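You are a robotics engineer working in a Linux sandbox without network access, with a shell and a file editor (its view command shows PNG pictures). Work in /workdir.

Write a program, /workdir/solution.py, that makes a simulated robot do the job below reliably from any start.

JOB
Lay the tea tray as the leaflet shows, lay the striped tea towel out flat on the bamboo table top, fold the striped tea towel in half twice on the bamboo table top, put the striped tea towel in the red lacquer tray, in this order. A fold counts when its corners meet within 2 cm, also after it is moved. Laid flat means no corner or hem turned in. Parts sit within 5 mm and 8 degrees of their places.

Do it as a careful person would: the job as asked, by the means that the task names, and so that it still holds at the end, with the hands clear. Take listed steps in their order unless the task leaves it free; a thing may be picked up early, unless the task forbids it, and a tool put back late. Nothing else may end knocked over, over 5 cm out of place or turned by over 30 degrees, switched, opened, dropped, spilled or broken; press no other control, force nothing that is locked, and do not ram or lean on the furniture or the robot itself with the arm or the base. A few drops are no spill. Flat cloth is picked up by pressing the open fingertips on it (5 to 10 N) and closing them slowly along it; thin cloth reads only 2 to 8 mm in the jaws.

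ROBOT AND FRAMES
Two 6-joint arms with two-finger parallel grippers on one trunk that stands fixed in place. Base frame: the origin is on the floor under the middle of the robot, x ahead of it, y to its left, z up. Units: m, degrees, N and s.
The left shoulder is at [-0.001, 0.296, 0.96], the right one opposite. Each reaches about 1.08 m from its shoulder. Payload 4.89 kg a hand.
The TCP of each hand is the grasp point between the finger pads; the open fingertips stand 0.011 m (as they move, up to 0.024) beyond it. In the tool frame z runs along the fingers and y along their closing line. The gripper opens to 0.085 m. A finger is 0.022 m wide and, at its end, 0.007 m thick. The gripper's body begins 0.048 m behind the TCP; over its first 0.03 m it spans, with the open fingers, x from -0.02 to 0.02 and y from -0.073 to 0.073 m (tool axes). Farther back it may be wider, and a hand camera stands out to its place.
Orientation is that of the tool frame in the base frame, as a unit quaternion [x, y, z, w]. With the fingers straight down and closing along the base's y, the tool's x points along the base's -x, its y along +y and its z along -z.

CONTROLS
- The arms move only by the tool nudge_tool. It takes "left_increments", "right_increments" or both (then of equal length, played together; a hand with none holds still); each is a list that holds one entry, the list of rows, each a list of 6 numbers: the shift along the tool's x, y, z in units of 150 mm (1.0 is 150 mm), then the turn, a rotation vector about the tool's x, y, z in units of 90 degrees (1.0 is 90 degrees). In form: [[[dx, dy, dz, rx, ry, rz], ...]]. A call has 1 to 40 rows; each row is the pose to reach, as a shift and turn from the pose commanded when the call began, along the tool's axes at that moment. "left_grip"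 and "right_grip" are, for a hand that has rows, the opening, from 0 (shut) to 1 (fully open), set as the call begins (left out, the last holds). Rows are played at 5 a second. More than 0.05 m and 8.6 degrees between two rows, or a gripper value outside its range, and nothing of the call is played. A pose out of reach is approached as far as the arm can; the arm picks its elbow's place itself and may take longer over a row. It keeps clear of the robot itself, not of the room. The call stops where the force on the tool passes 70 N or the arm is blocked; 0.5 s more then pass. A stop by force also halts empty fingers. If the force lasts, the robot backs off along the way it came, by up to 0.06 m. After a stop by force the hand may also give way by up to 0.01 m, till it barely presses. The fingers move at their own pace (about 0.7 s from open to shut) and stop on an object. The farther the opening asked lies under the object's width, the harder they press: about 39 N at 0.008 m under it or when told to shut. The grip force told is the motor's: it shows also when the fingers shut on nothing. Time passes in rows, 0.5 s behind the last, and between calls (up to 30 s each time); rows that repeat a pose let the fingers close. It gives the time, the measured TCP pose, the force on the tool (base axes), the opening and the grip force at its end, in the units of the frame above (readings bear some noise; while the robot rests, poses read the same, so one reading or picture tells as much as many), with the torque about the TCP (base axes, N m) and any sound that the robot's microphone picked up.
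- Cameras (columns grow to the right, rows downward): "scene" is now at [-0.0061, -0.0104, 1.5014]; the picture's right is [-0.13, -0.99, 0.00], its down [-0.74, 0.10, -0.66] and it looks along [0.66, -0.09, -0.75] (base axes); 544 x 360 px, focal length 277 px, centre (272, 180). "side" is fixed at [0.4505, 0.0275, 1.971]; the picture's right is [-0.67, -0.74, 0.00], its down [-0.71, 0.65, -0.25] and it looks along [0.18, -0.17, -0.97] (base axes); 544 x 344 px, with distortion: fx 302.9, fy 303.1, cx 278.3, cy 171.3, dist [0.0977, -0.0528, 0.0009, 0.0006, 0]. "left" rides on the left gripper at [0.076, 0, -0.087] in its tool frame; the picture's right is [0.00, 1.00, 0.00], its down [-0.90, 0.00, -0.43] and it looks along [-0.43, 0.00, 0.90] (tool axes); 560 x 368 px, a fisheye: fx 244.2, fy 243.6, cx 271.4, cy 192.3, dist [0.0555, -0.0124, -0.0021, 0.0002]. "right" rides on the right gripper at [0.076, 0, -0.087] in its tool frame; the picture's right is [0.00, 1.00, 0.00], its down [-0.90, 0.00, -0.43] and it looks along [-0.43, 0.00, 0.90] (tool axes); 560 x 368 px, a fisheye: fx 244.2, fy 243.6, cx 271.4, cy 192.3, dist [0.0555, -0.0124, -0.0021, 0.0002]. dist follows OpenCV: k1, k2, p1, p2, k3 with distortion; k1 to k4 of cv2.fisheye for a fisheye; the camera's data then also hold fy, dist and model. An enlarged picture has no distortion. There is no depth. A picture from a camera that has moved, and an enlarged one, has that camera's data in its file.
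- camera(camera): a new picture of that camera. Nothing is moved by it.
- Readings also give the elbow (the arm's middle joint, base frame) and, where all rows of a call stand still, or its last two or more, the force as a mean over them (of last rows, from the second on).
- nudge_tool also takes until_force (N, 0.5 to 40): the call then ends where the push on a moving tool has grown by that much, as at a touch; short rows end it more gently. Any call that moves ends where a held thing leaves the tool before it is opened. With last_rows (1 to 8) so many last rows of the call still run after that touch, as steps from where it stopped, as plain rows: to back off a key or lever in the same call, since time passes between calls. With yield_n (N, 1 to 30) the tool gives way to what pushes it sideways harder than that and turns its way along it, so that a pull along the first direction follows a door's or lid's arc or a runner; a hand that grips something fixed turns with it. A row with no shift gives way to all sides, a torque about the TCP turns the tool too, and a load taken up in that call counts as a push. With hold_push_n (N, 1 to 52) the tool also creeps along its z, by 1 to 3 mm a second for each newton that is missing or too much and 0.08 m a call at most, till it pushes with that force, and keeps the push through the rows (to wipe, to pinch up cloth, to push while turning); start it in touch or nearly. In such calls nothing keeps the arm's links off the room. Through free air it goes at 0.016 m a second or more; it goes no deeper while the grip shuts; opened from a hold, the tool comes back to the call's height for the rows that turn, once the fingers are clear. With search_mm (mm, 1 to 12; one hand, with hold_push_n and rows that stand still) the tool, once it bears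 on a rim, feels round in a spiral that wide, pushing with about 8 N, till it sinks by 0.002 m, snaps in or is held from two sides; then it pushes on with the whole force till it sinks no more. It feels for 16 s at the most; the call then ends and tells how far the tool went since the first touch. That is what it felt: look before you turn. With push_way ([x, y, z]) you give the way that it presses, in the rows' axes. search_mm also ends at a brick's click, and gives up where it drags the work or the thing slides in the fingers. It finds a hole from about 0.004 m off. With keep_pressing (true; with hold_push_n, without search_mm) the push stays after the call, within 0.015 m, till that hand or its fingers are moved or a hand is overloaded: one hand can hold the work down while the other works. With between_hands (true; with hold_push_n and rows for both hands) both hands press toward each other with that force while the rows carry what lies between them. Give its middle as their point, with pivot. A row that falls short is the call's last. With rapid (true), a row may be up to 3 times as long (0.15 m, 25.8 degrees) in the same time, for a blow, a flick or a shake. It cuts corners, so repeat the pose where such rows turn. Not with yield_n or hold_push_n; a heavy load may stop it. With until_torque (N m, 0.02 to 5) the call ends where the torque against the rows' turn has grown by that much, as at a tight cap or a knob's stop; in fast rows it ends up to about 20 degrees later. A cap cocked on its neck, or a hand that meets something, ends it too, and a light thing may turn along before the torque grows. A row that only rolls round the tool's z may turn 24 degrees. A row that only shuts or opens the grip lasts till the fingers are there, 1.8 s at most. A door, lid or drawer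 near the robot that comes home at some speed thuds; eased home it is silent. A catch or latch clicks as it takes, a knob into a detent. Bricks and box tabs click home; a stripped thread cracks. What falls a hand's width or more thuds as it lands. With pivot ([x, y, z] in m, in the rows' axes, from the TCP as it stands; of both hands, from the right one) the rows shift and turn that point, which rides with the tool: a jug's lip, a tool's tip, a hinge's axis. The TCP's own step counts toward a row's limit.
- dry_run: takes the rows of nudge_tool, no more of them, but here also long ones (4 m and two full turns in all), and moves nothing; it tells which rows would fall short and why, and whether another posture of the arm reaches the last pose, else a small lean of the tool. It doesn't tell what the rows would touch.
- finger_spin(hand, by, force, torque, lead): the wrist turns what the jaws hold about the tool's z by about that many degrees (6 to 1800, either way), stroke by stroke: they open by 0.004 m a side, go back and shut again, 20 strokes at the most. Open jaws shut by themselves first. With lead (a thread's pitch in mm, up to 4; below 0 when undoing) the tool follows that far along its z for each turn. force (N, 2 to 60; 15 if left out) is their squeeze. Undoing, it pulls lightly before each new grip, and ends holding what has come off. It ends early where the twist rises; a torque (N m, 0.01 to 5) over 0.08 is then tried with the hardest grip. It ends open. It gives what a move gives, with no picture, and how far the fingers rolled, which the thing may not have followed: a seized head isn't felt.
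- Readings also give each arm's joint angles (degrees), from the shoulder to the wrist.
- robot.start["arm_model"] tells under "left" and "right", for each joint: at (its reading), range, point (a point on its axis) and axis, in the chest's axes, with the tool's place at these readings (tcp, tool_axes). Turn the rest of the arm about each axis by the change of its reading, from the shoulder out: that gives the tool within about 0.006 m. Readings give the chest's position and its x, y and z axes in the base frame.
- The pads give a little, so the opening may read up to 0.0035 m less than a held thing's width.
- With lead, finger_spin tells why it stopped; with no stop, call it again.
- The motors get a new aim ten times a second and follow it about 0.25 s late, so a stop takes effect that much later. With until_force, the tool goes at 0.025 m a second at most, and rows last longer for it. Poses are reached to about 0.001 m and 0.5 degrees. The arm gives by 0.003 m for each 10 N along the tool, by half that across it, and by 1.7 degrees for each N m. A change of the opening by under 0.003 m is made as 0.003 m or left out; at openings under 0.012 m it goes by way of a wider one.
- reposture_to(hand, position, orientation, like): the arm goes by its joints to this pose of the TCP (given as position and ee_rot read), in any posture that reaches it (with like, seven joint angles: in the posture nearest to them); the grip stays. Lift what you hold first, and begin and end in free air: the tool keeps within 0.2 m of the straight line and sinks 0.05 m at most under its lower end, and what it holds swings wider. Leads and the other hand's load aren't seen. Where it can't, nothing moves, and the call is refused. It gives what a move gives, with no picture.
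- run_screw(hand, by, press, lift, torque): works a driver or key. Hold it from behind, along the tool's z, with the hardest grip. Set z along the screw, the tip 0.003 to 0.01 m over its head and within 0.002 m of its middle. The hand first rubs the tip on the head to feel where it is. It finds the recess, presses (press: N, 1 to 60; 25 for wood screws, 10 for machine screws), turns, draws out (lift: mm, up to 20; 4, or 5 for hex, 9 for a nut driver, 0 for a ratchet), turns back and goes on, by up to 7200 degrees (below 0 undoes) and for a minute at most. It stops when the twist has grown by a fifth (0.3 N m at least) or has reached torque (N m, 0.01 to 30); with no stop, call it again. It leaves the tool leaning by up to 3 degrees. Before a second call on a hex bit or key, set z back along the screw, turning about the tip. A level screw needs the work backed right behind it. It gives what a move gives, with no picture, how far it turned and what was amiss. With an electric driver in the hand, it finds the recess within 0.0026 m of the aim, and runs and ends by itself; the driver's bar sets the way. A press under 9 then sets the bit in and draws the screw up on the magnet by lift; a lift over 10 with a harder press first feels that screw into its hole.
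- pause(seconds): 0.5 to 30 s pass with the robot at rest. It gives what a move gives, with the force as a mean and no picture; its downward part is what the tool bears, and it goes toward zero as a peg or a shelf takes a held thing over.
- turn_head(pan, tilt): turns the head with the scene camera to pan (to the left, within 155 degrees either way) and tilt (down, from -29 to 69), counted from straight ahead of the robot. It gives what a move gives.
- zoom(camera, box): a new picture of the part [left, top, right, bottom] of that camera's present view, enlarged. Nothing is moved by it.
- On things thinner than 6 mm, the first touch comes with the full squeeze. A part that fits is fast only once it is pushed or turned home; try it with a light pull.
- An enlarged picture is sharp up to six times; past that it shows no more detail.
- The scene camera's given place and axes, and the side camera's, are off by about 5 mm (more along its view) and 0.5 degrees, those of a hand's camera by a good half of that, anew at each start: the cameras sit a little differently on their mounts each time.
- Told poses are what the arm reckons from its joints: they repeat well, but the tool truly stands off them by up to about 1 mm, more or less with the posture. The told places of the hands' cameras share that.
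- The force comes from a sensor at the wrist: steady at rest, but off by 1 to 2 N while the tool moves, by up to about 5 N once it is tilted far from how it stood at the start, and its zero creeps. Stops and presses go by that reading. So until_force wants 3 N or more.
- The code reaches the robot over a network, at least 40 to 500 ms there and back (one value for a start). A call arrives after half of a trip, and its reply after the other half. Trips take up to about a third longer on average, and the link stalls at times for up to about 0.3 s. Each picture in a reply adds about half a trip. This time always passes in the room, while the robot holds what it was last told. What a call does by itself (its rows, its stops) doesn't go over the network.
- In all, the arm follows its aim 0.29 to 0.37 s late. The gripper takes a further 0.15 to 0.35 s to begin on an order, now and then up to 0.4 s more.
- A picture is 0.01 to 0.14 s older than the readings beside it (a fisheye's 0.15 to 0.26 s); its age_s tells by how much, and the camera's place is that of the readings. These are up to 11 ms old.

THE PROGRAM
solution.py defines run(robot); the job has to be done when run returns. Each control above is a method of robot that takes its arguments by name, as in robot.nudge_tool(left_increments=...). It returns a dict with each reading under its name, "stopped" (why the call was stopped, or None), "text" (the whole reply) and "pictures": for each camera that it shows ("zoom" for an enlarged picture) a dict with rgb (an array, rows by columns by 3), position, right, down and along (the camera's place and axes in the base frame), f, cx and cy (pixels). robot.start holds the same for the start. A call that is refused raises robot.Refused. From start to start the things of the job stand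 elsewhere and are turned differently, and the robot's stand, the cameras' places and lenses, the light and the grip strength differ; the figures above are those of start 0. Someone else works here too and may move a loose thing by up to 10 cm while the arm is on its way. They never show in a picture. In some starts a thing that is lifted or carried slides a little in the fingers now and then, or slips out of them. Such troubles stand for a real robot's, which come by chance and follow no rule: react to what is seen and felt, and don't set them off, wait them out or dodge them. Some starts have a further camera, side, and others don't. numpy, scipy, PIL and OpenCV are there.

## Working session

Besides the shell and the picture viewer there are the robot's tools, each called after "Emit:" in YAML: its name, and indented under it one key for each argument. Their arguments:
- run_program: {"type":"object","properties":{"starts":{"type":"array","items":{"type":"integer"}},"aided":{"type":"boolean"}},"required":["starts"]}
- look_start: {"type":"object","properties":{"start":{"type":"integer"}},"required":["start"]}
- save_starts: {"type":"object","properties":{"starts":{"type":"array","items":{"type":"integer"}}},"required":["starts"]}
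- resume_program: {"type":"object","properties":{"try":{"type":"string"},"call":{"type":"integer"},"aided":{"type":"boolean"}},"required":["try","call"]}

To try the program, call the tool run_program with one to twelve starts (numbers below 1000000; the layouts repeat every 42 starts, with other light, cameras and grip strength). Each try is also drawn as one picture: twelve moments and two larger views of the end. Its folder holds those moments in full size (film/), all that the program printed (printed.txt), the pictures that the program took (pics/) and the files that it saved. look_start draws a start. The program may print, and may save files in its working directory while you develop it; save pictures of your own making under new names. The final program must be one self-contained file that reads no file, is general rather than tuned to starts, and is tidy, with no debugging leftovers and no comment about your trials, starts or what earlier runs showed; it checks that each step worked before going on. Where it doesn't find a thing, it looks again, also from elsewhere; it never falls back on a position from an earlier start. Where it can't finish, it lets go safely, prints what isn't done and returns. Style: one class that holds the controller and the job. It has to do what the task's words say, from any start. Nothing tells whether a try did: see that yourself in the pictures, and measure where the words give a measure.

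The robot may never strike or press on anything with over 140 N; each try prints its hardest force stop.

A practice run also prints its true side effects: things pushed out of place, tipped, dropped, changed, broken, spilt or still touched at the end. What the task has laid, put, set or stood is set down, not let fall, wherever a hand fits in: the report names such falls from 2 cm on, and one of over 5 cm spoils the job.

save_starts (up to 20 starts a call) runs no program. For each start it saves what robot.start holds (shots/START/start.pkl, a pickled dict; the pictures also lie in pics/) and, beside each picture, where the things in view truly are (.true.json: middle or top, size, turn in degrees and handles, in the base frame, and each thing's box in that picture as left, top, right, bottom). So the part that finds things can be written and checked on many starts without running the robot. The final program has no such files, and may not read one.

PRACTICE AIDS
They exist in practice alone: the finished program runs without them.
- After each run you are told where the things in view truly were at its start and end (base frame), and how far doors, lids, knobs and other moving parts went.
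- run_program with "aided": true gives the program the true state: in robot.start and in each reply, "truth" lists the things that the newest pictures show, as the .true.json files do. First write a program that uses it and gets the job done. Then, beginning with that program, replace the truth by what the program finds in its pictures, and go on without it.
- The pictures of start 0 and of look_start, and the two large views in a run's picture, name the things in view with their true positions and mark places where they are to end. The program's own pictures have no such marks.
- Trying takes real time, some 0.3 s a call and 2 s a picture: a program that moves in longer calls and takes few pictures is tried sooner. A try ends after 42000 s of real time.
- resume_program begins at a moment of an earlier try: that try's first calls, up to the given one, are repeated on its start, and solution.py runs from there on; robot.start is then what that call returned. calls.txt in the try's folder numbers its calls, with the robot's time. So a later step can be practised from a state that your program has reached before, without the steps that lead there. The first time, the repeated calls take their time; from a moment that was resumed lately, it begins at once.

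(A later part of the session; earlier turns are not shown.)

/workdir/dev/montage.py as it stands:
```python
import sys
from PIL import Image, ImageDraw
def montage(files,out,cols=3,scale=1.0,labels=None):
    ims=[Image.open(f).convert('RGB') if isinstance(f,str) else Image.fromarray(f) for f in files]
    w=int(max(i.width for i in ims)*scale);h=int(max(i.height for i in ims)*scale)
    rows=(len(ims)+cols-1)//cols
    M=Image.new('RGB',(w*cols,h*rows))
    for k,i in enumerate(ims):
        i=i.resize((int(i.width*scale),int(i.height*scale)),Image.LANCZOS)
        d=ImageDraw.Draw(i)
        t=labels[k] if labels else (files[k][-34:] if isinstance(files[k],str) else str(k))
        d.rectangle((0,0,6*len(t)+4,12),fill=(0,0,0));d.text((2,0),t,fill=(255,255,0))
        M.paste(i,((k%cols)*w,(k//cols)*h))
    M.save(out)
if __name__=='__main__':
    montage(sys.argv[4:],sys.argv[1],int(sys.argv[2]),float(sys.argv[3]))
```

```bash
cd /workdir; cat src/00_head.py src/30_clothvision.py
```

```text
"""Lay the tea tray, then spread the tea towel, fold it twice and put it in the red tray."""
import contextlib

import cv2
import numpy as np
from scipy import ndimage, optimize
from scipy.spatial.transform import Rotation

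X, Y, Z = np.eye(3)
HANDS = ("left", "right")
OTHER = {"left": "right", "right": "left"}
SIDE = {"left": 1, "right": -1}
OPEN = 0.085
JOINT_MARGINS = np.array([(3, -3), (3, -3), (18, -5.5), (3, -3), (3, -3), (3, -3)])
TABLE = 0.74
LINK_RADII = np.array([0.07, 0.063, 0.055, 0.05])
WALL_MARGIN = 0.012
# The wrist has to stay ahead of this x or above this z, or it meets the trunk.
TRUNK = (0.25, 0.865)
SHOULDER_ROOM = 0.35
# A colour channel is overexposed above this value.
GLARE = 245

# The tea set. The tray's axes: x along its length toward the cups, y to the left of that.
TRAY_HALF, TRAY_TOP, RECESS_FLOOR = np.array([0.1125, 0.07]), 0.023, 0.018
RECESSES = np.array([(-0.0565, 0.0), (0.0495, -0.026), (0.018, 0.0335), (0.0805, 0.0335)])
RECESS_RADII = (0.0268, 0.0165, 0.0165, 0.0165)
# ring: radius and height of the edge that a part is measured by; grip: width and height of the place
# where it is held; low: how far down on it the fingers come; play: the room it has in its seat.
PARTS = {
    "teapot": {"radius": 0.033, "height": 0.055, "ring": (0.0204, 0.055), "grip": (0.066, 0.030),
               "low": 0.013, "play": 0.004},
    "lid": {"radius": 0.0245, "height": 0.028, "ring": (0.0248, 0.007), "grip": (0.0146, 0.025),
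            "low": 0.015, "play": 0.002},
    "cup": {"radius": 0.025, "height": 0.033, "ring": (0.0252, 0.033), "grip": (0.049, 0.032),
            "low": 0.013, "play": 0.003},
}
# Spout and handle as chains of balls: distance from the pot's axis, height, radius.
SPOUT = np.array([(32, 24, 6.5), (47, 30, 5.2), (56, 50, 3.5)]) / 1000
HANDLE = np.array([(-30, 41, 3.7), (-46, 44, 3.7), (-54, 39, 3.7), (-55, 28, 3.7),
                   (-50, 21, 3.7), (-33, 18, 3.7)]) / 1000
LID_SEAT = 0.048
# The leaflet's order: each part with its recess and its height over the table.
PLACES = (("teapot", 0, RECESS_FLOOR), ("lid", 0, RECESS_FLOOR + LID_SEAT),
          ("cup", 1, RECESS_FLOOR), ("cup", 2, RECESS_FLOOR), ("cup", 3, RECESS_FLOOR))
MAP_STEP = 0.0025
TRAVEL = TABLE + 0.15
GRIP_PLAY = 0.015
HOVER = 0.016
LEFT_REST = np.array([0.5, 0.25, 1.05, 0, 0, 0])

# The towel: length and width, and the openings that pinch it up and that start a fold.
TOWEL = np.array([0.355, 0.298])
HALVED, QUARTERED = TOWEL / (2, 1), TOWEL / 2
PINCH, CREASE = 0.042, 0.035
# The gap that a curl leaves at each corner; the far ones show less of it.
CURLED = np.array([0.0052, 0.0034, 0.0034, 0.0052])
# How far an end juts over the table's edge; heading and lean of the fingers that take it; their yaw once it is turned.
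JUT, SCOOP, TURNED = 0.025, {"left": (-86, 40), "right": (87, 45)}, {"left": -5, "right": -163}
# The way of a finger under that end: how far inside the corner, how high over the table, how open the jaws are.
SCOOPING = ((-0.008, 0, 1), (-0.008, -0.033, 1), (0.023, -0.033, 1), (0.023, -0.006, 1),
            (0.021, -0.004, 0.7), (0.02, -0.002, 0.42), (0.019, 0.001, 0.2), (0.02, 0.005, 0))
# The way of an end that is turned over: its share of the towel's length, its height, its share of the roll,
# how far each hand gives way to the other and how much more it leans, since a taut or twisted hem throws a pleat.
PAGE = ((0.06, 0.045, 0.1, 0.002, 12), (0.3, 0.1, 0.4, 0.004, 25), (0.5, 0.115, 0.55, 0.005, 27),
        (0.7, 0.09, 0.7, 0.004, 25), (0.95, 0.025, 0.95, 0.003, 5), (1, 0, 1, 0.001, 0))
# The folded towel, drawn by a corner, swings about a point this far behind the fingers.
TRAILING = 0.125
# How far to the right each hand goes while it lays the towel down alone.
STREAK = {"left": 0.15, "right": 0.29}
VIEW_STEP = 0.0015
# After so many seconds the towel isn't begun anew.
PATIENCE = 3600
RED_TRAY, RED_FLOOR, RED_RIM = np.array([0.245, 0.215]), 0.004, 0.018
# The stages of the way along which cloth is laid out, and the fingers' lean at its end.
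LAYING, BRUSH = np.array([0, 0.1, 0.25, 0.45, 0.65, 0.85, 1]), 35


def towel_view(pic, centre, half, front, back=np.inf, height=0.002):
    """The table from above: its points, and which of them are towel, teal cloth, paper, and in view.
    What is pale before the table's front or behind the leaflet's foot is no stripe."""
    points = grid(centre, half, VIEW_STEP, TABLE + height)
    tone, seen = sample(pic, points)
    made = materials(tone)
    teal = grown(grown(made["teal"] & seen & (tone[..., 0] < 0.75), -1), 1)
    green, blue = hues(tone)
    pale = (green > 0.08) & (blue > 0.19) & (blue + green > 0.29) & seen & (points[..., 0] > front)
    cloth = grown(grown(teal | pale & grown(teal, 11) & (points[..., 0] < back - 0.004), 2), -2)
    cloth = grown(grown(ndimage.binary_fill_holes(cloth), -1), 1)
    paper = grown(largest(grown(pale & ~cloth, -4), points[..., 0] > back), 4)
    return {"points": points, "towel": largest(cloth, teal), "teal": teal, "paper": paper, "seen": seen}


def covered(view):
    """The area that the towel covers, as a share of its whole."""
    return view["towel"].sum() * VIEW_STEP ** 2 / TOWEL.prod()


def extent(view):
    """The towel's greatest length as it lies."""
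    return np.ptp(view["points"][view["towel"]][:, :2] @ towards(np.arange(0, 180, 10)).T, axis=0).max()


def outline(view):
    """The towel's outline in even steps, anticlockwise, and where it is the towel's own edge."""
    contours, _ = cv2.findContours(view["towel"].astype(np.uint8), cv2.RETR_EXTERNAL, cv2.CHAIN_APPROX_NONE)
    if not contours or len(contours[0]) < 60:
        return np.zeros((0, 2)), np.zeros(0, bool)
    j, i = contours[0][:, 0].T
    line = ndimage.gaussian_filter1d(view["points"][i, j, :2], 1.0, axis=0, mode="wrap")
    own = ndimage.binary_erosion(view["seen"], iterations=3)[i, j]
    along = vec(0, np.cumsum(norm(np.diff(line, axis=0))))
    even = np.arange(0, along[-1], VIEW_STEP)
    return np.stack([np.interp(even, along, c) for c in line.T], 1), np.interp(even, along, own) > 0.5


def stripe_edges(view, inside):
    """The stripes' edges within a mask, as complex numbers: the squares of the tone's slopes."""
    gx, gy = np.gradient(cv2.GaussianBlur(view["teal"].astype(np.float32), (0, 0), 1.5))
    return ((gx + 1j * gy) ** 2)[inside]


def stripe_heading(view, centre, radius):
    """Which way the stripes run about a point."""
    inside = grown(view["towel"], -3) & (norm(view["points"][..., :2] - centre[:2]) < radius)
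    return np.angle(stripe_edges(view, inside).sum(), deg=True) / 2 + 90


def rucked(view):
    """Whether stripes bend or break off well inside the outline, as they do where the top layer is out of place."""
    edges = stripe_edges(view, grown(view["towel"], -8))
    askew = np.abs(np.angle(edges * edges.sum().conj(), deg=True)) > 50
    return np.sqrt(np.abs(edges[askew])).sum() * VIEW_STEP > 0.02


def find_tips(view):
    """The points of the outline as (tip, inward way, flaw); a true corner lying flat has a flaw under 1.
    The tip is where the hems meet, even if the cloth is curled there."""
    line, own = outline(view)
    before, after = (np.roll(line, k, axis=0) - line for k in (22, -22))
    angles = (heading(before.T) - heading(after.T)) % 360
    tips, steps = [], np.arange(12, 32)
    for i in np.flatnonzero((angles < 135) & (angles == ndimage.minimum_filter1d(angles, 31, mode="wrap"))):
        arms = [(i + side * steps) % len(line) for side in (-1, 1)]
        if not own[i] or own[np.hstack(arms)].mean() < 0.7:
            continue
        fits = [np.polyfit(steps, line[arm], 1) for arm in arms]
        (a, p), (b, q) = [(unit(slope), start) for slope, start in fits]
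        bent = max(norm(np.vander(steps, 2) @ fit - line[arm]).max() for fit, arm in zip(fits, arms))
        meeting = p + a * np.linalg.lstsq(np.c_[a, -b], q - p, rcond=None)[0][0]
        blunt, inward = norm(meeting - line).min(), unit(a + b)
        flaws = (abs((heading(a) - heading(b)) % 360 - 90) / 20, bent / 0.003, blunt / 0.015)
        tips.append((meeting if blunt < 0.014 else line[i], inward, norm(flaws)))
    return tips


def end_of(view, line, way):
    """The towel's outermost point in some way, and the way from there into the cloth."""
    tip = line[np.argmax(line @ way)]
    cloth = view["points"][view["towel"]][:, :2]
    return tip, unit(cloth[norm(cloth - tip) < 0.05].mean(0) - tip)


def plain_length(view, start, way):
    """How far a narrow band runs from a point before it meets a stripe or leaves the cloth."""
    band = np.arange(0.01, 0.15, VIEW_STEP)[:, None, None] * towards(way) + np.outer((-0.004, 0.004), towards(way + 90))
    cells = np.moveaxis((start + band - view["points"][0, 0, :2]) / VIEW_STEP, -1, 0)
    return VIEW_STEP * np.cumprod(ndimage.map_coordinates(view["teal"], cells, order=0).all(1)).sum()


def short_edges(view):
    """The short edges that lie open behind a doubled towel, the clearest first; no stripe crosses them.
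    For each: the hand for its corner, the corner, the ways along it and into the cloth, and its other end."""
    (line, _), edges = outline(view), []
    for tip, middle, flaw in find_tips(view):
        for hand in HANDS:
            along, inward = towards(heading(middle) + 45 * SIDE[hand] * np.array([1, -1]))
            plain = max(plain_length(view, tip + depth * inward, heading(along) + askew)
                        for depth in (0.02, 0.026) for askew in (-8, 0, 8))
            beside = (np.abs((line - tip) @ inward) < 0.07) & (norm(line - tip) < TOWEL[1] + 0.02)
            end = end_of(view, line[beside], along - 0.3 * inward)
            lacking = abs(norm(end[0] - tip) - TOWEL[1])
            crossing = wrap(stripe_heading(view, tip + 0.08 * along + 0.02 * inward, 0.04) - heading(along), 180)
            if flaw < 2 and tip[0] > line[:, 0].mean() and (plain > 0.07 or abs(crossing) < 25) and lacking < 0.08:
                edges.append((flaw + 20 * lacking - 10 * plain, hand, tip, along, inward, end))
    return [edge[1:] for edge in sorted(edges, key=lambda edge: edge[0])]


def lies_open(view):
    """Whether most of the towel is spread, with its stripes running across the table's depth."""
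    middle = view["points"][view["towel"]].mean(0)
    return covered(view) > 0.65 and abs(wrap(stripe_heading(view, middle, 0.12) - 90, 180)) < 30


def edge_ends(view, way):
    """For each hand, its corner of the edge that faces that way: (tip, way along the hem, way inward)."""
    (line, _), tips, ends = outline(view), find_tips(view), {}
    turn = wrap(stripe_heading(view, line.mean(0), 0.12) - 90, 180)
    for hand in HANDS:
        outward = towards(heading(way + SIDE[hand] * Y) + turn)
        end = line[np.argmax(line @ outward)]
        near = [t for t in tips if norm(t[0] - end) < 0.025 and t[1] @ outward < -0.9]
        tip, inward, _ = min(near + [(end, -outward, 3.0)], key=lambda t: t[2])
        ends[hand] = (tip, *towards(heading(inward) + 45 * SIDE[hand] * way[0] * np.array([1, -1])))
    return ends


def fit_sheet(view):
    """The four corners of the towel as it lies (near right, far right, far left, near left), and the
    largest distance between its outline and the straight sides, away from the corners."""
    line, own = outline(view)
    if len(line) == 0 or own.mean() < 0.9:
        return None
    box = cv2.boxPoints(cv2.minAreaRect(line.astype(np.float32))).astype(float)
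    corners = box[np.argsort(heading((box - box.mean(0)).T))]
    for _ in range(2):
        sides = []
        nearest = side_distances(line, corners).argmin(0)
        for k in range(4):
            if np.sum(nearest == k) < 10:
                return None
            sides.append(cv2.fitLine(1000 * line[nearest == k], cv2.DIST_HUBER, 0, 0.01, 0.001).reshape(2, 2))
        corners = np.array([p + a * np.linalg.lstsq(np.c_[a, -b], q - p, rcond=None)[0][0]
                            for (a, p), (b, q) in zip(np.roll(sides, 1, axis=0), sides)]) / 1000
    plain = line[norm(line - corners[:, None]).min(0) > 0.04]
    return corners, np.percentile(vec(0, side_distances(plain, corners).min(0)), 99)


def lies_as(view, size, slack=0.016, blunt=0.013, over=(0.012, 0.012)):
    """The towel's corners if it covers a neat rectangle of that size (along x, along y), else None."""
    sheet, uneven = fit_sheet(view) or (None, np.inf)
    if uneven > slack or (corner_gaps(view, sheet) > blunt).any() or rucked(view):
        return None
    excess = norm(np.roll(sheet, -1, axis=0) - sheet) - np.tile(size, 2)
    return sheet if -slack < excess.min() and (excess < np.tile(over, 2)).all() else None


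def corner_gaps(view, sheet):
    """How far the cloth stays from each corner; a curled one leaves a gap."""
    return norm(outline(view)[0] - sheet[:, None]).min(1)


def side_distances(points, corners):
    sides = (np.roll(corners, -1, axis=0) - corners)[:, None]
    offsets = points - corners[:, None]
    share = np.clip((offsets * sides).sum(-1) / (sides ** 2).sum(-1), 0, 1)
    return norm(offsets - share[..., None] * sides)


def find_red_tray(pic, centre):
    """The red tray's middle and the heading of its length, or None."""
    points = grid(centre, 0.35, VIEW_STEP, TABLE + RED_RIM)
    tone, seen = sample(pic, points)
    red = largest(grown(grown(grown(materials(tone)["red"] & seen, 3), -6), 3))
    if red.sum() < 0.25 * RED_TRAY.prod() / VIEW_STEP ** 2:
        return None
    middle, size, angle = cv2.minAreaRect(points[red][:, :2].astype(np.float32))
    if np.abs(np.sort(size)[::-1] - RED_TRAY).max() > 0.015:
        return None
    return np.array(middle), wrap(angle + 90 * (size[0] < size[1]), 180)


def depth_in(red_tray, points):
    """How far inside the red tray's outline points lie."""
    middle, turn = red_tray
    return (RED_TRAY / 2 - np.abs((points[..., :2] - middle) @ rot(Z, turn)[:2, :2])).min(-1)
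```

```bash
cd /workdir; cat src/40_ctrl.py; cat dev/e28.py; cat dev/hooks.py; cat dev/debug.py
```

```text
class TeaJob:
    """The controller and the job. A step that can't be done raises RuntimeError."""

    def __init__(self, robot):
        self.robot = robot
        self.first = self.now = robot.start
        chest = np.array(robot.start["chest position"])
        self.arm = {h: arm_chain(robot.start["arm_model"][h], chest) for h in HANDS}
        self.mount = {h: np.zeros(6) for h in HANDS}
        self.wall = None
        self.front = None
        self.back = None
        self.tray = None
        self.seated = {}
        self.red_tray = None
        self.lane = None

    # ---------------------------------------------------------------- moving

    def call(self, name, **arguments):
        reply = getattr(self.robot, name)(**arguments)
        if "left_position" in reply:
            self.now = reply
        return reply

    def frame(self, hand):
        return np.array(self.now[hand + "_position"]), Rotation.from_quat(self.now[hand + "_ee_rot"]).as_matrix()

    def at(self, hand):
        return pose_of(*self.frame(hand))

    def tip(self, hand):
        tcp, R = self.frame(hand)
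        return tcp + fingertip(self.opening(hand)) * R[:, 2]

    def opening(self, hand):
        return self.now[hand + "_gripper_width"]

    def joints(self, hand):
        return np.array(self.now[hand + "_joint angles"])[self.arm[hand]["keep"]]

    def posture(self, hand, p):
        """The joint angles at a pose; None if it is out of reach."""
        arm = self.arm[hand]
        seed = arm["at"].copy()
        seed[-1] += np.sign(arm["axis"][-1][2]) * (p[3] - pose_of(arm["tcp"], arm["axes"])[3])
        return inverse(arm, p, seed)

    def gap_between(self, poses):
        """How far the two arms stay from each other at their poses."""
        a, b = (np.vstack([arm_balls(self.arm[h], self.posture(h, p)),
                           np.pad(p[:3] + hand_hull(PINCH) @ axes(p).T, ((0, 0), (0, 1)))]) for h, p in poses.items())
        return (norm(a[:, None, :3] - b[:, :3]) - a[:, 3:] - b[:, 3]).min()

    def wall_room(self, hand, p, opening=OPEN):
        """How far arm and hand stay from the wall at a pose; None if it is out of reach."""
        arm, joints = self.arm[hand], self.posture(hand, p)
        if joints is None:
            return None
        if self.wall is None:
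            return np.inf
        points = forward(arm, joints)[2]
        if (points[4, ::2] < TRUNK).all() or norm(points[4] - self.arm[OTHER[hand]]["point"][0]) < SHOULDER_ROOM:
            return None
        return min((points[2:, 1] - LINK_RADII).min(), (p[:3] + hand_hull(opening) @ axes(p).T)[:, 1].min()) - self.wall

    def possible(self, hand, p, opening=OPEN, margin=WALL_MARGIN):
        room = self.wall_room(hand, p, opening)
        return room is not None and room >= margin

    def leaned(self, hand, spot, yaw=0.0, lean=(0.0, 0.0), opening=OPEN):
        """A pose with the fingertips at a spot, leaning as little more as reach and wall require."""
        outward = unit(spot[:2] - self.arm[hand]["point"][0][:2])
        more = [d * way for d in range(5, 61, 5) for way in (outward, -Y[:2], unit(outward - Y[:2]), -outward)]
        for extra in [np.zeros(2)] + more:
            p = tip_pose(spot, yaw, lean + extra, opening)
            if self.possible(hand, p, opening):
                return p
        raise RuntimeError(f"the {hand} hand can't reach {np.round(spot, 2)}")

    def move(self, paths, speed=0.22, turn=38.0, grip=None, hold=0, **options):
        """Leads one or both hands through lists of poses; tells why they were stopped, or None."""
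        knots = {h: np.vstack([self.at(h), path]) for h, path in paths.items()}
        seconds = 1e-3
        for k in knots.values():
            d = np.diff(k, axis=0)
            swing = np.hypot(d[:, 3], norm(d[:, 4:])) + 0.3 * np.minimum(np.abs(d[:, 3]), norm(d[:, 4:]))
            seconds = np.maximum(seconds, np.maximum(norm(d[:, :3]) / speed, swing / turn))
        times = vec(0, np.cumsum(seconds))
        count = int(np.ceil(times[-1] * 5))
        steps = np.ones(1) if times[-1] < 0.1 else vec(0.5, np.ones(count - 1), 0.5)
        moments = np.cumsum(vec(steps, np.zeros(hold))) / steps.sum() * times[-1]
        rows = {h: np.stack([np.interp(moments, times, c) for c in k.T], 1) for h, k in knots.items()}
        return self.play(rows, grip, **options)

    def play(self, rows, grip=None, **options):
        for hand, poses in rows.items():
            limit = min(0.002, (self.wall_room(hand, self.at(hand), self.opening(hand)) or 0) - 0.002)
            rooms = [self.wall_room(hand, p, self.opening(hand)) for p in poses[::-3]]
            if any(room is not None and room < limit for room in rooms):
                raise RuntimeError(f"the {hand} arm's way leads into the wall")
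        count = len(next(iter(rows.values())))
        for part in np.array_split(np.arange(count), int(np.ceil(count / 40))):
            arguments = dict(options)
            for hand, poses in rows.items():
                tcp, R = self.frame(hand)
                arguments[hand + "_increments"] = [[
                    vec((p[:3] - tcp) @ R / 0.15, rotvec(R.T @ axes(p)) / (np.pi / 2)).tolist() for p in poses[part]]]
                if grip is not None:
                    arguments[hand + "_grip"] = float(np.clip(grip / OPEN, 0, 1))
            stopped = self.call("nudge_tool", **arguments)["stopped"]
            if stopped:
                return stopped
            if not options and any(norm((self.at(h) - poses[part[-1]])[:3]) > 0.025 for h, poses in rows.items()):
                return "out of reach"
        return None

    def go(self, hand, *path, **how):
        return self.move({hand: path}, **how)

    def shifted(self, hand, by):
        return self.at(hand) + vec(by, 0, 0, 0)

    def set_grip(self, hands, opening, **how):
        return self.move({h: [self.at(h)] for h in hands}, grip=opening, **how)

    # ---------------------------------------------------------------- looking

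    def look(self, hand, at=None, radius=None):
        """A picture from a hand's camera; with a point and a radius, an enlarged one of that spot."""
        tcp, R = self.frame(hand)
        if at is None:
            pic = self.call("camera", camera=hand)["pictures"][hand]
        else:
            pic = self.call("zoom", camera=hand, box=self.zoom_box(hand, at, radius))["pictures"]["zoom"]
        pic = remounted(pic, self.mount[hand])
        ahead = [b for b in self.arm_blocks(OTHER[hand]) if ((b - pic["position"]) @ pic["along"]).min() > 0.02]
        pic["mask"] = unhidden(pic, [*(tcp + finger_blocks(self.opening(hand)) @ R.T), *ahead])
        pic["tone"] = toned(pic["rgb"], pic["mask"])
        return pic

    def arm_blocks(self, hand):
        tcp, R = self.frame(hand)
        hull = hand_hull(self.opening(hand))
        ball = [vec(np.cos(up) * towards(a), np.sin(up)) for a in range(0, 360, 45) for up in (-1, 0, 1)]
        return [*(tcp + finger_blocks(self.opening(hand)) @ R.T), tcp + hull[hull[:, 2] < -0.069] @ R.T,
                *(b[:3] + 1.1 * b[3] * np.array(ball) for b in arm_balls(self.arm[hand], self.joints(hand)))]

    def zoom_box(self, hand, at, radius):
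        first, (tcp, R) = self.first, self.frame(hand)
        wide = first["pictures"][hand]
        spot = first[hand + "_position"] + Rotation.from_quat(first[hand + "_ee_rot"]).apply((at - tcp) @ R)
        size = np.array(wide["rgb"].shape[1::-1])
        half = np.clip(wide["f"] * np.arctan(radius / norm(spot - wide["position"])), 35, size[1] / 2)
        middle = np.clip(project(wide, spot), half, size - half)
        return [int(v) for v in vec(middle - half, middle + half)]
LIMIT=2400
def closeup(s,spot):
    old,s.tag=s.tag,'close'
    s.rest('right')
    s.travel({'left':s.leaned('left',vec(spot[0]+.056,spot[1],TABLE+.1))},TABLE+.09,grip=OPEN)
    s.look('left',vec(spot,TABLE+.008),.045); s.tag=old; s.cloth('close')
def second_fold(s,sheet,skew):
    r=TeaJob.second_fold(s,sheet,skew); closeup(s,r[2]-(.012,.012)); return r
Dev.second_fold=second_fold
def press(s,poses,force,**k):
    TeaJob.press(s,poses,force,**k); s.log('   push',force,[s.now[h+'_force'][2] for h in poses])
Dev.press=press
def run(robot):
    global S
    s=S=Dev(robot)
    try:
        s.work(); s.log('END')
        m,t=s.red_tray; closeup(s,m+rot(Z,t)[:2,:2]@(.06,.075))
    except Exception: print(traceback.format_exc())
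V={}; LIMIT=4800
trace('lower_part','take_part','set_part_down','locate','inspect_tray','hang_taut','take_ends','lay_doubled','take_short_edge','take_edge','draw_over_edge','lay_flat','stroke_out','take_outermost','put_leaflet_back','put_towel_down','put_in_tray','settle_in_tray','find_red_tray','lay_tea_tray')
_brief=brief
def brief(v): return 'view' if isinstance(v,dict) and 'towel' in v else _brief(v)
def carry(s,*a,**k):
    try: TeaJob.carry(s,*a,**k)
    finally: s.snap('carry')
def pinch(s,p,*a,**k):
    n=s.n
    try: TeaJob.pinch(s,p,*a,**k)
    finally: s.log('pinch',brief(p),'retry' if s.n-n>5+5*k.get('layered',0) else '',[s.opening(h) for h in p])
    if 'layered' in k or 'force' in k: peek(s,'pinched',list(p),.06)
def slip_off(s,hands,by):
    peek(s,'laid',hands,.09); TeaJob.slip_off(s,hands,by)
def survey(s,*a):
    old,s.tag=s.tag,'survey'; v=TeaJob.survey(s,*a); s.tag=old; return v
Dev.carry=carry; Dev.pinch=pinch; Dev.survey=survey; Dev.slip_off=slip_off; _lies=lies_as
def lies_as(view,size,*tol,**k):
    r=fit_sheet(view); ok=_lies(view,size,*tol,**k); S.cloth('check%d'%round(np.log2(TOWEL.prod()/size.prod())))
    S.log('SHEET',ok is not None,r and (np.round(1000*norm(r[0]-np.roll(r[0],-1,0))).tolist(),brief(r[1]),np.round(1000*norm(outline(view)[0]-r[0][:,None]).min(1)).tolist()),'area %.3f'%(view['towel'].sum()*VIEW_STEP**2/size.prod())); checkpoint(S)
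    if time.time()-S.t0>LIMIT and size.prod()>.1: raise KeyError('time')
    return ok
def peek(s,tag,hands=('right',),r=.07):
    old,s.tag=s.tag,tag
    for h in hands: s.look(h,s.tip(h),r)
    s.tag=old; s.cloth(tag); s.log('   tips',[np.round(1000*(s.tip(h)-(s.front,s.wall,TABLE))).tolist() for h in HANDS],[s.now[h+'_force'] for h in HANDS])
def meet(s,tag):
    c=np.array(s.truth['striped tea towel'][0]['own_corners']); d=norm(c[:,None]-c)[np.triu_indices(4,1)]
    s.log('MEET',tag,np.round(1000*d).astype(int).tolist())
def scoop(s,c,w):
    try: return TeaJob.scoop(s,c,w)
    finally: peek(s,'faces',list(c),.06)
Dev.scoop=scoop


import time, pickle, traceback
np.set_printoptions(precision=4, suppress=True, linewidth=200)
class Dev(TeaJob):
    def __init__(s, robot):
        s.t0 = time.time(); s.n = 0; s.truth = {}; s.tag = ''
        s.note(robot.start)
        super().__init__(robot)
    def note(s, r):
        names = {t['name'] for t in r.get('truth', [])}
        for n in names: s.truth[n] = [t for t in r['truth'] if t['name'] == n]
    def call(s, name, **kw):
        r = super().call(name, **kw); s.n += 1; s.note(r)
        if r.get('stopped') and 'as much as was asked' not in r['stopped']: s.log('STOP', r['stopped'])
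        for k in r:
            if 'sound' in k or 'heard' in k or 'short' in k: s.log(k, r[k])
        return r
    def log(s, *a): print(f"[{s.n}|{s.now['time_s']:.0f}s|{time.time()-s.t0:.0f}]", *a)
    def look(s, hand, *a, **k): return s.keep(super().look(hand, *a, **k), hand)
    def look_ahead(self, at, radius):
        """An enlarged picture of a spot from the head's camera."""
        wide = self.first["pictures"]["scene"]
        size = np.array(wide["rgb"].shape[1::-1])
        half = wide["f"] * radius / norm(at - wide["position"])
        middle = np.clip(project(wide, at), half, size - half)
        pic = self.call("zoom", camera="scene", box=[int(v) for v in vec(middle - half, middle + half)])["pictures"]["zoom"]
        ahead = [b for h in HANDS for b in self.arm_blocks(h) if ((b - pic["position"]) @ pic["along"]).min() > 0.02]
        pic["mask"] = unhidden(pic, ahead)
        pic["tone"] = (pic["rgb"].astype(np.float32) + 1) / wood_colour(pic["rgb"], pic["mask"])
        return self.keep(pic,'scene')

    def gap(s):
        B=[np.vstack([arm_balls(s.arm[h],s.joints(h)),np.c_[s.frame(h)[0]+hand_hull(s.opening(h))@s.frame(h)[1].T,np.zeros(len(hand_hull(0)))]]) for h in HANDS]
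        return (norm(B[0][:,None,:3]-B[1][None,:,:3])-B[0][:,3:]-B[1][:,3]).min()
    def play(s, rows, grip=None, **o):
        r=super().play(rows,grip,**o)
        for h,p in rows.items():
            e=norm(s.at(h)[:3]-p[-1][:3])
            if e>.008 and not o: s.log('SHORT',h,brief(p[-1]),brief(s.at(h)),[(k,v) for k,v in s.now.items() if 'reach' in k],s.joints(h).round())
        if s.gap()<.015: s.log('GAP',s.gap())
        return r
    def cloth(s,tag):
        t=s.truth.get('striped tea towel')
        if t: s.log('TOWEL',tag,np.round((np.array(t[0]['own_corners'])-(s.front,s.wall,TABLE))*1000).astype(int).tolist(),t[0]['lies_open'],t[0]['top_z'],[s.opening(h) for h in HANDS])
    def snap(s,tag,z=.82):
        old,s.tag=s.tag,'snap'; s.look_ahead(vec(s.front+.17,s.wall+.5,z),.36); s.tag=old; s.cloth(tag)
    def keep(s, pic, hand):
        d = {k: v for k, v in pic.items() if k not in ('tone','rgb','mask')}
        d.update(png=cv2.imencode('.png',np.dstack([pic['rgb'],pic['mask']]))[1], truth=dict(s.truth), hand=hand, tag=s.tag, now={k:v for k,v in s.now.items() if k not in('pictures','truth')})
        pickle.dump(d, open(f'look{s.n:03d}.pkl', 'wb'))
        return pic

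def brief(v):
    if isinstance(v, dict): return 'pic' if 'rgb' in v else {k: brief(x) for k, x in v.items()}
    if isinstance(v, np.ndarray): return v.round(4).tolist() if v.size <= 12 else f'arr{v.shape}'
    if isinstance(v, (list, tuple)): return [brief(x) for x in v[:8]]
    if isinstance(v, (float, np.floating)): return round(float(v), 4)
    if isinstance(v, np.bool_): return bool(v)
    return v
def trace(*names):
    for name in names:
        def wrapit(name=name):
            f = getattr(TeaJob, name)
            def g(s, *a, **k):
                old, s.tag = s.tag, name
                r = f(s, *a, **k); s.tag = old
                s.log(name, brief(a), '->', brief(r)); return r
            setattr(Dev, name, g)
        wrapit()
def tracef(*names):
    for name in names:
        def wrapit(name=name):
            f = globals()[name]
            def g(*a, **k):
                r = f(*a, **k); print('   ', name, brief(a), '->', brief(r)); return r
            globals()[name] = g
        wrapit()
_logfile = open('log.txt', 'w')
_print = print
def print(*a, **k): _print(*a, **k, file=_logfile, flush=True)

import base64, zlib, types
def checkpoint(s, name=''):
    d = {k: v for k, v in s.__dict__.items() if k not in ('robot', 'first', 'now', 't0')}
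    pickle.dump(d, open(f'state{s.n:03d}.pkl', 'wb')); s.log('CHECKPOINT', s.n, name)
def resumed(robot):
    blob = BLOBS[min(BLOBS, key=lambda t: abs(t - robot.start['time_s']))] if 'BLOBS' in globals() else BLOB
    first, state = pickle.loads(zlib.decompress(base64.b64decode(blob)))
    s = Dev(types.SimpleNamespace(start=first)); s.robot = robot; s.__dict__.update(state)
    s.call('pause', seconds=0.5)
    return s
```

```bash
cd /workdir; cat src/10_geom.py; cat dev/t75.py; cat dev/t80.py; python3 dev/t75.py 069 2>&1 | tail -20
```

```text
def vec(*parts):
    return np.hstack(parts).astype(float)


def norm(v):
    return np.linalg.norm(v, axis=-1)


def unit(v):
    return np.asarray(v, float) / max(norm(v), 1e-9)


def heading(v):
    return np.degrees(np.arctan2(v[1], v[0]))


def towards(degrees):
    return np.stack([np.cos(np.radians(degrees)), np.sin(np.radians(degrees))], -1)


def wrap(degrees, period=360.0):
    return (degrees + period / 2) % period - period / 2


def rot(axis, degrees):
    return cv2.Rodrigues(unit(axis) * np.radians(degrees))[0]


def rotvec(R):
    return Rotation.from_matrix(R).as_rotvec()


def pose(position, yaw=0.0, lean=(0.0, 0.0)):
    """A hand's pose: TCP, turn about the vertical, and the level way (degrees) the fingertips swing."""
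    return vec(position, yaw, lean)


def above(p, height):
    return p + vec(height * Z, 0, 0, 0)


def axes(p):
    """The tool's axes at a pose."""
    swing = cv2.Rodrigues(np.radians([p[5], -p[4], 0.0]))[0]
    return swing @ rot(Z, p[3]) @ np.diag([-1.0, 1.0, -1.0])


def pose_of(position, R):
    lean = unit(R[:2, 2]) * np.degrees(np.arccos(np.clip(-R[2, 2], -1, 1)))
    turn = axes(pose(position, 0.0, lean)).T @ R
    return pose(position, -heading(turn[:2, 0]), lean)


def arm_chain(model, chest):
    """The moving joints of an arm, in the base frame."""
    keep = [i for i, a in enumerate(model["axis"]) if norm(a) > 0.5]
    return {"keep": keep, "at": np.array(model["at"])[keep], "range": np.array(model["range"])[keep],
            "point": np.array(model["point"])[keep] + chest, "axis": [unit(model["axis"][i]) for i in keep],
            "tcp": np.array(model["tcp"]) + chest, "axes": np.array(model["tool_axes"]).T}


def forward(arm, joints):
    """TCP, tool axes, joint points and joint axes of an arm."""
    R, t, points, ways = np.eye(3), np.zeros(3), [], []
    for p, a, angle in zip(arm["point"], arm["axis"], np.radians(joints - arm["at"])):
        points.append(R @ p + t)
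        ways.append(R @ a)
        turn = cv2.Rodrigues(a * angle)[0]
        t, R = t + R @ (p - turn @ p), R @ turn
    return R @ arm["tcp"] + t, R @ arm["axes"], np.array(points), np.array(ways)


def inverse(arm, p, joints):
    """Joint angles for a pose, well inside their ranges and near the given ones, or None."""
    R, (low, high) = axes(p), (arm["range"] + JOINT_MARGINS).T
    for _ in range(30):
        tcp, now, points, ways = forward(arm, joints)
        error = vec(p[:3] - tcp, 0.3 * cv2.Rodrigues(R @ now.T)[0].ravel())
        if norm(error) < 5e-4:
            return joints
        J = np.vstack([np.cross(ways, tcp - points).T, 0.3 * ways.T])
        step = np.degrees(np.linalg.solve(J.T @ J + 1e-4 * np.eye(6), J.T @ error))
        joints = np.clip(joints + step * min(1, 30 / np.abs(step).max()), low, high)
    return None


def fingertip(opening):
    """How far the fingertips stand beyond the TCP."""
    return np.sqrt(0.055 ** 2 - (opening / 2 - 0.006) ** 2) - 0.030


def tip_pose(spot, yaw, lean, opening):
    """The pose at which the fingertips have their lowest edge at a spot."""
    p = pose(spot, yaw, lean)
    R = axes(p)
    p[:3] += np.abs(R[2, :2]) @ (0.011, opening / 2 + 0.007) * Z - fingertip(opening) * R[:, 2]
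    return p


def laying_track(end, way, length, drag):
    """Fingertip places that lay hanging cloth out behind them, so that its hem trails from the first touch."""
    height = np.array([1.02, 0.95, 0.83, 0.62, 0.36, 0.1, 0]) * length
    return end + np.outer((LAYING - 1) * (length + drag), way) + np.outer(height, Z)


def trailing_track(start, goal, last):
    """Fingertip places that draw the folded towel by its near left corner over a rim, to arrive with a heading;
    and how far the towel has swung round at each of them."""
    way = vec(towards(last), 0)
    knots = [start, start + (0.03, 0.055, 0.01), np.maximum(goal - 0.24 * way, start + (0.03, 0.075, 0.027)),
             goal - 0.07 * way + 0.022 * Z, goal]
    spots = np.vstack([np.linspace(a, b, 7)[1:] for a, b in zip(knots, knots[1:])])
    axle, swings = start[:2] + TRAILING * towards(-40), []
    for spot in spots[:, :2]:
        axle = spot + TRAILING * unit(axle - spot)
        swings.append(wrap(heading(axle - spot) + 40))
    return spots, swings


def finger_sections(opening):
    """Cross-sections (z, half width, inner y, outer y) of a finger, from its tip back."""
    tip, y = fingertip(opening), opening / 2
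    return [(tip, 0.011, y, y + 0.007), (tip - 0.037, 0.0135, y, y + 0.017),
            (tip - 0.05, 0.018, y, y + 0.03), (-0.078, 0.02, 0.035, 0.073)]


def hand_hull(opening):
    """Points on the outside of the gripper and its camera, in the tool's axes."""
    sections = np.array(finger_sections(opening))
    sections = np.vstack([np.linspace(a, b, 4) for a, b in zip(sections, sections[1:])])
    fingers = [(a * x, side * y, z) for z, x, *ys in sections for y in ys for a in (-1, 0, 1) for side in (-1, 1)]
    body = [(*0.04 * towards(a), z) for a in range(0, 360, 45) for z in (-0.08, -0.12)]
    camera = [(0.076 + x, y, -0.095 + z) for x in (-0.02, 0.03) for y in (-0.025, 0, 0.025) for z in (-0.025, 0.02)]
    return np.array(fingers + body + camera)


def arm_balls(arm, joints):
    """The forearm and the wrist as balls: rows of x, y, z and radius."""
    tcp, R, points, _ = forward(arm, joints)
    chain = [*points[2:5], tcp - 0.242 * R[:, 2], tcp - 0.12 * R[:, 2]]
    balls = np.vstack([np.linspace(a + 0.02 * unit(a - b), b, 10) for a, b in zip(chain, chain[1:])])
    return np.c_[balls, np.full(len(balls), 0.05)]
# final stacks by layer (FL bottom, NL, NR, FR top), with the state of the accepted flat
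import re,sys,glob,ast,numpy as np
r=lambda v:str(np.round(v).astype(int).tolist()).replace(', ',' ')
for pat in sys.argv[1:]:
  for d in sorted(glob.glob(f'/workdir/runs/{pat}_start*')):
    seq=[]
    for l in open(d+'/log.txt'):
        m=re.match(r'\[(\d+)\|\d+s\|(\d+)\] (.*)',l)
        if not m: continue
        x=m[3]
        if x.startswith('TOWEL check'): k=int(x[11]); C=np.array(ast.literal_eval(re.search(r'\[\[.*\]\]',x)[0]),float)
        if x.startswith('SHEET'):
            g=re.search(r'\[([\d., ]*)\]\) area',x); seq.append((int(m[1]),k,C,'True' in x[:12],g and g[1].replace('.0','').replace(',','')))
        if x.startswith('settle_in_tray') or 'untidily' in l or (x.startswith('SHEET') and k==2 and C[:,1].min()>700 and 'False' in x):
            i=max(j for j,s in enumerate(seq) if s[1]==0); F=seq[i][2]; c=F[:,:2]-F[:,:2].mean(0)
            o=[np.argmax(c@w) for w in ((1,1),(-1,1),(-1,-1),(1,-1))]; gaps=seq[i][4].split(); gaps=[gaps[j] for j in (2,3,0,1)]
            H=seq[i+1][2][o]; Q=[s for s in seq[i:] if s[1]==2][0][2][o]; E=seq[-1][2][o]
            sp=lambda A:np.linalg.norm(A[:,None]-A,axis=-1).max()
            rel=lambda A:r(A-np.r_[A[:,:2].mean(0),A[:,2].min()])
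            print(d.split('/')[-1].replace('start',''),'own',o[0],'z',r(F[o,2]),'gap',' '.join(gaps),'| h',r(H[1]-H[0]),r(H[2]-H[3]),'| q%.0f'%sp(Q),rel(Q),'| E%.0f'%sp(E),rel(E),'' if seq[-1][3] else 'REJ')
# fold-2: shear, grip mode, tension, end offsets
exec(open('/workdir/dev/util.py').read())
import re,ast
def tip(n,h): return np.array(n[h+'_position'])+fingertip(n[h+'_gripper_width'])*Rotation.from_quat(n[h+'_ee_rot']).as_matrix()[:,2]
rows=[]
r=lambda v:str(np.round(v).astype(int).tolist()).replace(', ',' ')
for pat in sys.argv[1:]:
  for d in sorted(glob.glob(f'/workdir/runs/{pat}_start*')):
    fs=sorted(glob.glob(d+'/look*.pkl')); P=[pickle.load(open(f,'rb')) for f in fs]
    st=sorted(glob.glob(d+'/state*.pkl'))
    if not st: continue
    s=pickle.load(open(st[0],'rb')); O=vec(s['front'],s['wall'],TABLE)
    flats=[]; last=None
    for l in open(d+'/log.txt'):
        m=re.match(r'\[(\d+)\|\d+s\|(\d+)\] (.*)',l)
        if not m: continue
        if m[3].startswith('TOWEL check'): last=m[3][11]
        if m[3].startswith('SHEET True') and last=='0': flats.append(int(m[1]))
    for i in range(len(P)-3):
        if [p['tag'] for p in P[i:i+4]]==['faces','faces','snap','survey']:
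            n=int(fs[i][-7:-4]); nf=max(f for f in flats if f<n)
            p=lookpic(d+f'/look{nf:03d}.pkl'); sh=fit_sheet(towel_view(p,vec(s['front']+.2,s['lane']+.03),.31,s['front'],s['back']))[0]
            shear=1000*(norm(sh[0]-sh[2])-norm(sh[1]-sh[3]))
            F=np.array(p['truth']['striped tea towel'][0]['own_corners'])[:,:2]; o=[norm(F-sh[k]).argmin() for k in (2,3,0,1)]
            a,b=P[i+1]['now'],P[i+2]['now']; C=[1000*(np.array(p['truth']['striped tea towel'][0]['own_corners'])-O)[o] for p in (P[i-1],P[i+1],P[i+2],P[i+3])]
            T={k+h[0]:1000*(tip(q,h)-O) for k,q in (('a',a),('b',b)) for h in HANDS}
            e=C[3][2:,:2].mean(0)-C[3][:2,:2].mean(0); t0=(C[0][2:]-T['al']).mean(0); t1=(C[1][2:]-T['al']).mean(0)
            ten=(a['right_force'][1]-a['left_force'][1])/2
            print(d.split('/')[-1].replace('start',''),n,'own',o[0],'shear %+.0f'%shear,'t0',r(t0),'t1',r(t1),'span %.0f'%(T['al'][1]-T['ar'][1]),'ten %.1f'%ten,'w',a['left_gripper_width'],a['right_gripper_width'],'end',r(e),'FL-NL',r((C[3][0]-C[3][1])[:2]),'NR-FR',r((C[3][2]-C[3][3])[:2]))
            rows.append([shear,*t0,*t1,ten,*e])
np.save('/tmp/f2.npy',rows)
069_378 own 0 z [1 8 1 1] gap 1 3 5 2 | h [3 -10 9] [4 -7 0] | q14 [[6 0 0] [-2 -2 6] [-2 3 10] [-3 0 11]] | E17 [[4 -5 0] [0 -2 5] [2 3 8] [-7 5 8]] 
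069_380 own 0 z [7 1 1 1] gap 1 2 5 1 | h [1 -6 3] [2 -5 0] | q9 [[2 3 0] [-4 2 3] [2 -2 3] [0 -4 5]] | E7 [[2 0 0] [-2 3 4] [2 -2 4] [-2 0 6]] 
069_381 own 0 z [5 10 4 1] gap 1 3 3 1 | h [3 -14 13] [2 -10 2] | q10 [[3 -1 0] [-6 0 5] [4 1 5] [0 0 7]] | E11 [[0 -4 0] [-4 0 3] [6 1 5] [-2 3 6]] 
069_383 own 0 z [5 10 1 1] gap 2 4 3 1 | h [2 -3 10] [5 -2 1] | q13 [[0 -2 0] [0 -2 6] [-2 3 12] [0 1 13]] | E14 [[2 -6 0] [0 -3 5] [1 5 8] [-3 3 10]] 
069_384 own 0 z [4 8 1 1] gap 2 3 4 0 | h [4 -7 10] [3 -6 0] | q15 [[-3 2 0] [-8 0 6] [7 0 5] [5 -1 7]] | E16 [[-2 -1 0] [-8 -1 3] [8 0 3] [2 1 5]] 
069_386 own 0 z [5 8 1 1] gap 2 4 3 1 | h [4 -6 11] [3 -1 1] | q13 [[4 -1 0] [0 -3 8] [-1 2 9] [-2 1 11]] | E14 [[3 -4 0] [0 -2 8] [0 2 10] [-4 3 10]] 
069_388 own 0 z [1 19 1 1] gap 2 5 4 0 | h [8 -18 18] [5 -3 1] | q11 [[0 4 0] [-5 2 7] [2 -3 7] [4 -4 7]] | E10 [[0 1 0] [-5 2 8] [4 -2 9] [1 -2 10]] 
069_391 own 0 z [8 7 1 1] gap 1 1 3 2 | h [0 -2 7] [3 -1 1] | q8 [[0 0 0] [-2 0 5] [1 0 7] [2 0 8]] | E9 [[-1 -4 0] [-1 1 2] [4 0 4] [-1 3 6]] 
069_397 own 0 z [8 8 1 1] gap 1 4 6 3 | h [3 -9 10] [2 -6 1] | q12 [[0 1 0] [-8 -1 8] [4 0 5] [3 -1 7]] | E14 [[-1 -2 0] [-7 0 4] [7 0 4] [2 0 6]] 
069_400 own 0 z [6 9 4 1] gap 1 3 4 2 | h [6 -7 12] [0 -7 3] | q7 [[0 1 0] [-4 0 4] [3 1 4] [0 -3 6]] | E8 [[0 -2 0] [-2 1 4] [4 -1 5] [-2 1 7]] 
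069_407 own 0 z [3 1 1 1] gap 1 1 5 4 | h [1 -5 3] [1 -5 1] | q7 [[2 -2 0] [-2 -2 2] [2 3 4] [0 0 5]] | E11 [[2 -4 0] [-2 -2 1] [3 2 3] [-2 4 5]] 
```

```bash
cd /workdir; cat dev/ed.py; cat dev/t40.py | head -60; cat dev/util.py; cat dev/e25.py; cat dev/f5.py
```

```text
def sub(f,a,b,new):
    f='/workdir/src/'+f; s=open(f).read(); i=s.index(a); j=s.index(b,i) if b else len(s); open(f,'w').write(s[:i]+new+s[j:])
def rep(f,a,b):
    f='/workdir/src/'+f; s=open(f).read(); assert s.count(a)==1,(a,s.count(a)); open(f,'w').write(s.replace(a,b))
# run the real policy (with dev hooks) offline on saved surveys to catch crashes
import sys,os; os.chdir('/tmp'); sys.path.insert(0,'/workdir/dev')
import fake as K
from fake import *
exec(open('/workdir/dev/debug.py').read().replace('class Dev(TeaJob)','class Dev(Fake)').replace('def print(*a, **k): _print(*a, **k, file=_logfile, flush=True)','')+open('/workdir/dev/hooks.py').read(),K.__dict__)
K.checkpoint=lambda s:None; K.peek=lambda *a:None; K.Dev.snap=lambda *a:None; K.Dev.look=lambda *a:None
d='/workdir/runs/033_start'+sys.argv[1]; st=pickle.load(open(sorted(glob.glob(d+'/state*.pkl'))[0],'rb'))
s=K.S=K.Dev(types.SimpleNamespace(start=pickle.load(open(f'/workdir/shots/{sys.argv[1]}/start.pkl','rb')))); s.__dict__.update(st); s.notes=set(); s.gaps={}; s.fix=s.fixtures()
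P=looks(d.split('/')[-1]); sv=iter([p for p in P if p['tag'] in('survey','put_in_tray')]); rt=[p for p in P if p['tag']=='find_red_tray'][0]
s.look=lambda *a: rt if s.tag=='find_red_tray' else next(sv)
try: s.put_towel_away()
except StopIteration: pass
import glob, json, pickle, sys
sys.path.insert(0,'/workdir/dev')
from montage import montage
from PIL import Image
for f in sorted(glob.glob('/workdir/src/[0-3]*.py')): exec(compile(open(f).read(),f,'exec'))
np.set_printoptions(precision=4, suppress=True, linewidth=200)
def truth(i):
    T={}
    for f in glob.glob(f'/workdir/shots/{i}/pics/*.true.json'):
        for t in json.load(open(f))['things']: T[t['name'],tuple(t.get('centre',t.get('top')))]=t
    return list(T.values())
def prep(pic):
    pic['tone']=toned(pic['rgb'],pic['mask']); return pic
def startpic(i,h):
    st=pickle.load(open(f'/workdir/shots/{i}/start.pkl','rb')); pic=st['pictures'][h]
    pic['mask']=unhidden(pic,np.array(st[h+'_position'])+finger_blocks(st[h+'_gripper_width'])@Rotation.from_quat(st[h+'_ee_rot']).as_matrix().T) if h!='scene' else np.ones(pic['rgb'].shape[:2],np.uint8)
    return prep(pic)
def filepic(f):
    pic={k:(np.array(v) if isinstance(v,list) else v) for k,v in json.load(open(f.replace('.png','.json'))).items()}
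    pic['rgb']=np.array(Image.open(f).convert('RGB')); pic['mask']=np.ones(pic['rgb'].shape[:2],np.uint8)
    return prep(pic)
def disp(tone,seen=None):
    im=np.clip(tone*np.array([190,150,95]),0,255).astype(np.uint8)
    if seen is not None: im[~seen]=im[~seen]//2+np.array([60,0,60],np.uint8)
    return im
def flip(im): return np.ascontiguousarray(im[::-1,::-1])
def lookpic(f):
    p=pickle.load(open(f,'rb')); im=cv2.imdecode(p.pop('png'),cv2.IMREAD_UNCHANGED); p['rgb']=np.ascontiguousarray(im[...,:3]); p['mask']=np.ascontiguousarray(im[...,3]); p['file']=f
    return prep(p)
def looks(pat,tag=None):
    out=[]
    for f in sorted(glob.glob(f'/workdir/runs/{pat}/**/look*.pkl',recursive=True)):
        p=lookpic(f)
        if tag is None or p['tag']==tag: out.append(p)
    return out
def drawview(pic,view,marks=(),truthc=None):
    tone,seen=sample(pic,view['points']); im=np.ascontiguousarray(disp(tone,seen)); o=view['points'][0,0,:2]
    px=lambda p:tuple(np.round((np.asarray(p)[:2]-o)/VIEW_STEP).astype(int)[::-1].tolist())
    im[view['towel']&~grown(view['towel'],-1)]=(255,255,0)
    tips=find_tips(view)
    for t,d,f in tips: cv2.line(im,px(t),px(t+.026*d),(255,0,0) if f<1 else (0,0,255),1)
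    for c in truthc if truthc is not None else []: cv2.circle(im,px(c),3,(255,0,255),1)
    for m in marks: cv2.circle(im,px(m),2,(0,255,0),-1)
    im=flip(im)
    for t,d,f in tips:
        u=px(t); cv2.putText(im,'%.1f'%f,(im.shape[1]-u[0]+3,im.shape[0]-u[1]),0,.35,(0,0,0),1)
    return im
LIMIT=5400
def closeup(s,spot):
    old,s.tag=s.tag,'close'
    s.rest('right')
    s.travel({'left':s.leaned('left',vec(spot[0]+.056,spot[1],TABLE+.1))},TABLE+.09,grip=OPEN)
    s.look('left',vec(spot,TABLE+.008),.045); s.tag=old; s.cloth('close')
def second_fold(s,sheet,skew):
    r=TeaJob.second_fold(s,sheet,skew); closeup(s,r[2]-(.012,.012)); return r
Dev.second_fold=second_fold
def press(s,poses,force,**k):
    TeaJob.press(s,poses,force,**k); s.log('   push',force,[s.now[h+'_force'][2] for h in poses])
Dev.press=press
def run(robot):
    global S
    s=S=Dev(robot)
    try:
        s.work(); s.log('END')
        m,t=s.red_tray; closeup(s,m+rot(Z,t)[:2,:2]@(.06,.075))
    except Exception: print(traceback.format_exc())
# compact story of each run
import re,sys,glob,ast,numpy as np
for d in sorted(glob.glob(f'/workdir/runs/{sys.argv[1]}_start*'),key=lambda d:int(d.split('start')[1])):
    out=[]; n=0; k=None
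    for l in open(d+'/log.txt'):
        m=re.match(r'\[(\d+)\|\d+s\|(\d+)\] (.*)',l)
        if m: n,t,x=int(m[1]),int(m[2]),m[3]
        else: x=l
        for a,b in (('lay_doubled','D'),('draw_over_edge','O'),('lay_flat','F'),('stroke_out','s'),('put_towel_down','p')):
            if x.startswith(a): out.append(b)
        if x.startswith('lay_tea_tray'): out.append(f'TEA@{n}')
        if x.startswith('TOWEL check'):
            k=int(x[11]); C=np.array(ast.literal_eval(re.search(r'\[\[.*\]\]',x)[0])); i={0:0,1:1,2:5}[k]
            e3,e2=(np.sort(np.linalg.norm((C[:,None]-C)[...,:j],axis=-1)[np.triu_indices(4,1)])[i] for j in (3,2))
        if x.startswith('SHEET'):
            ok='True' in x[:12]
            if k==0 and ok: out.append(f'flat@{n}')
            if k: out.append(f"{'hq'[k-1]}{e3:.0f}"+(f'/{e2:.0f}' if e3>16 else '')+('' if ok else 'X'))
        if x.startswith('Taking'): out.append(f'[{n}: {x[23:60].strip()}]')
        if x.startswith('STOP') and 'held thing' not in x: out.append(f'[STOP {n} {x[5:90]}]')
        if x.startswith('END'): out.append(f'**END@{n} {t}s**\n     ')
        if re.match(r'\w+Error|Stopped',x): out.append(x.strip()[:80])
    print(d.split('start')[1]+':',*out)
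```

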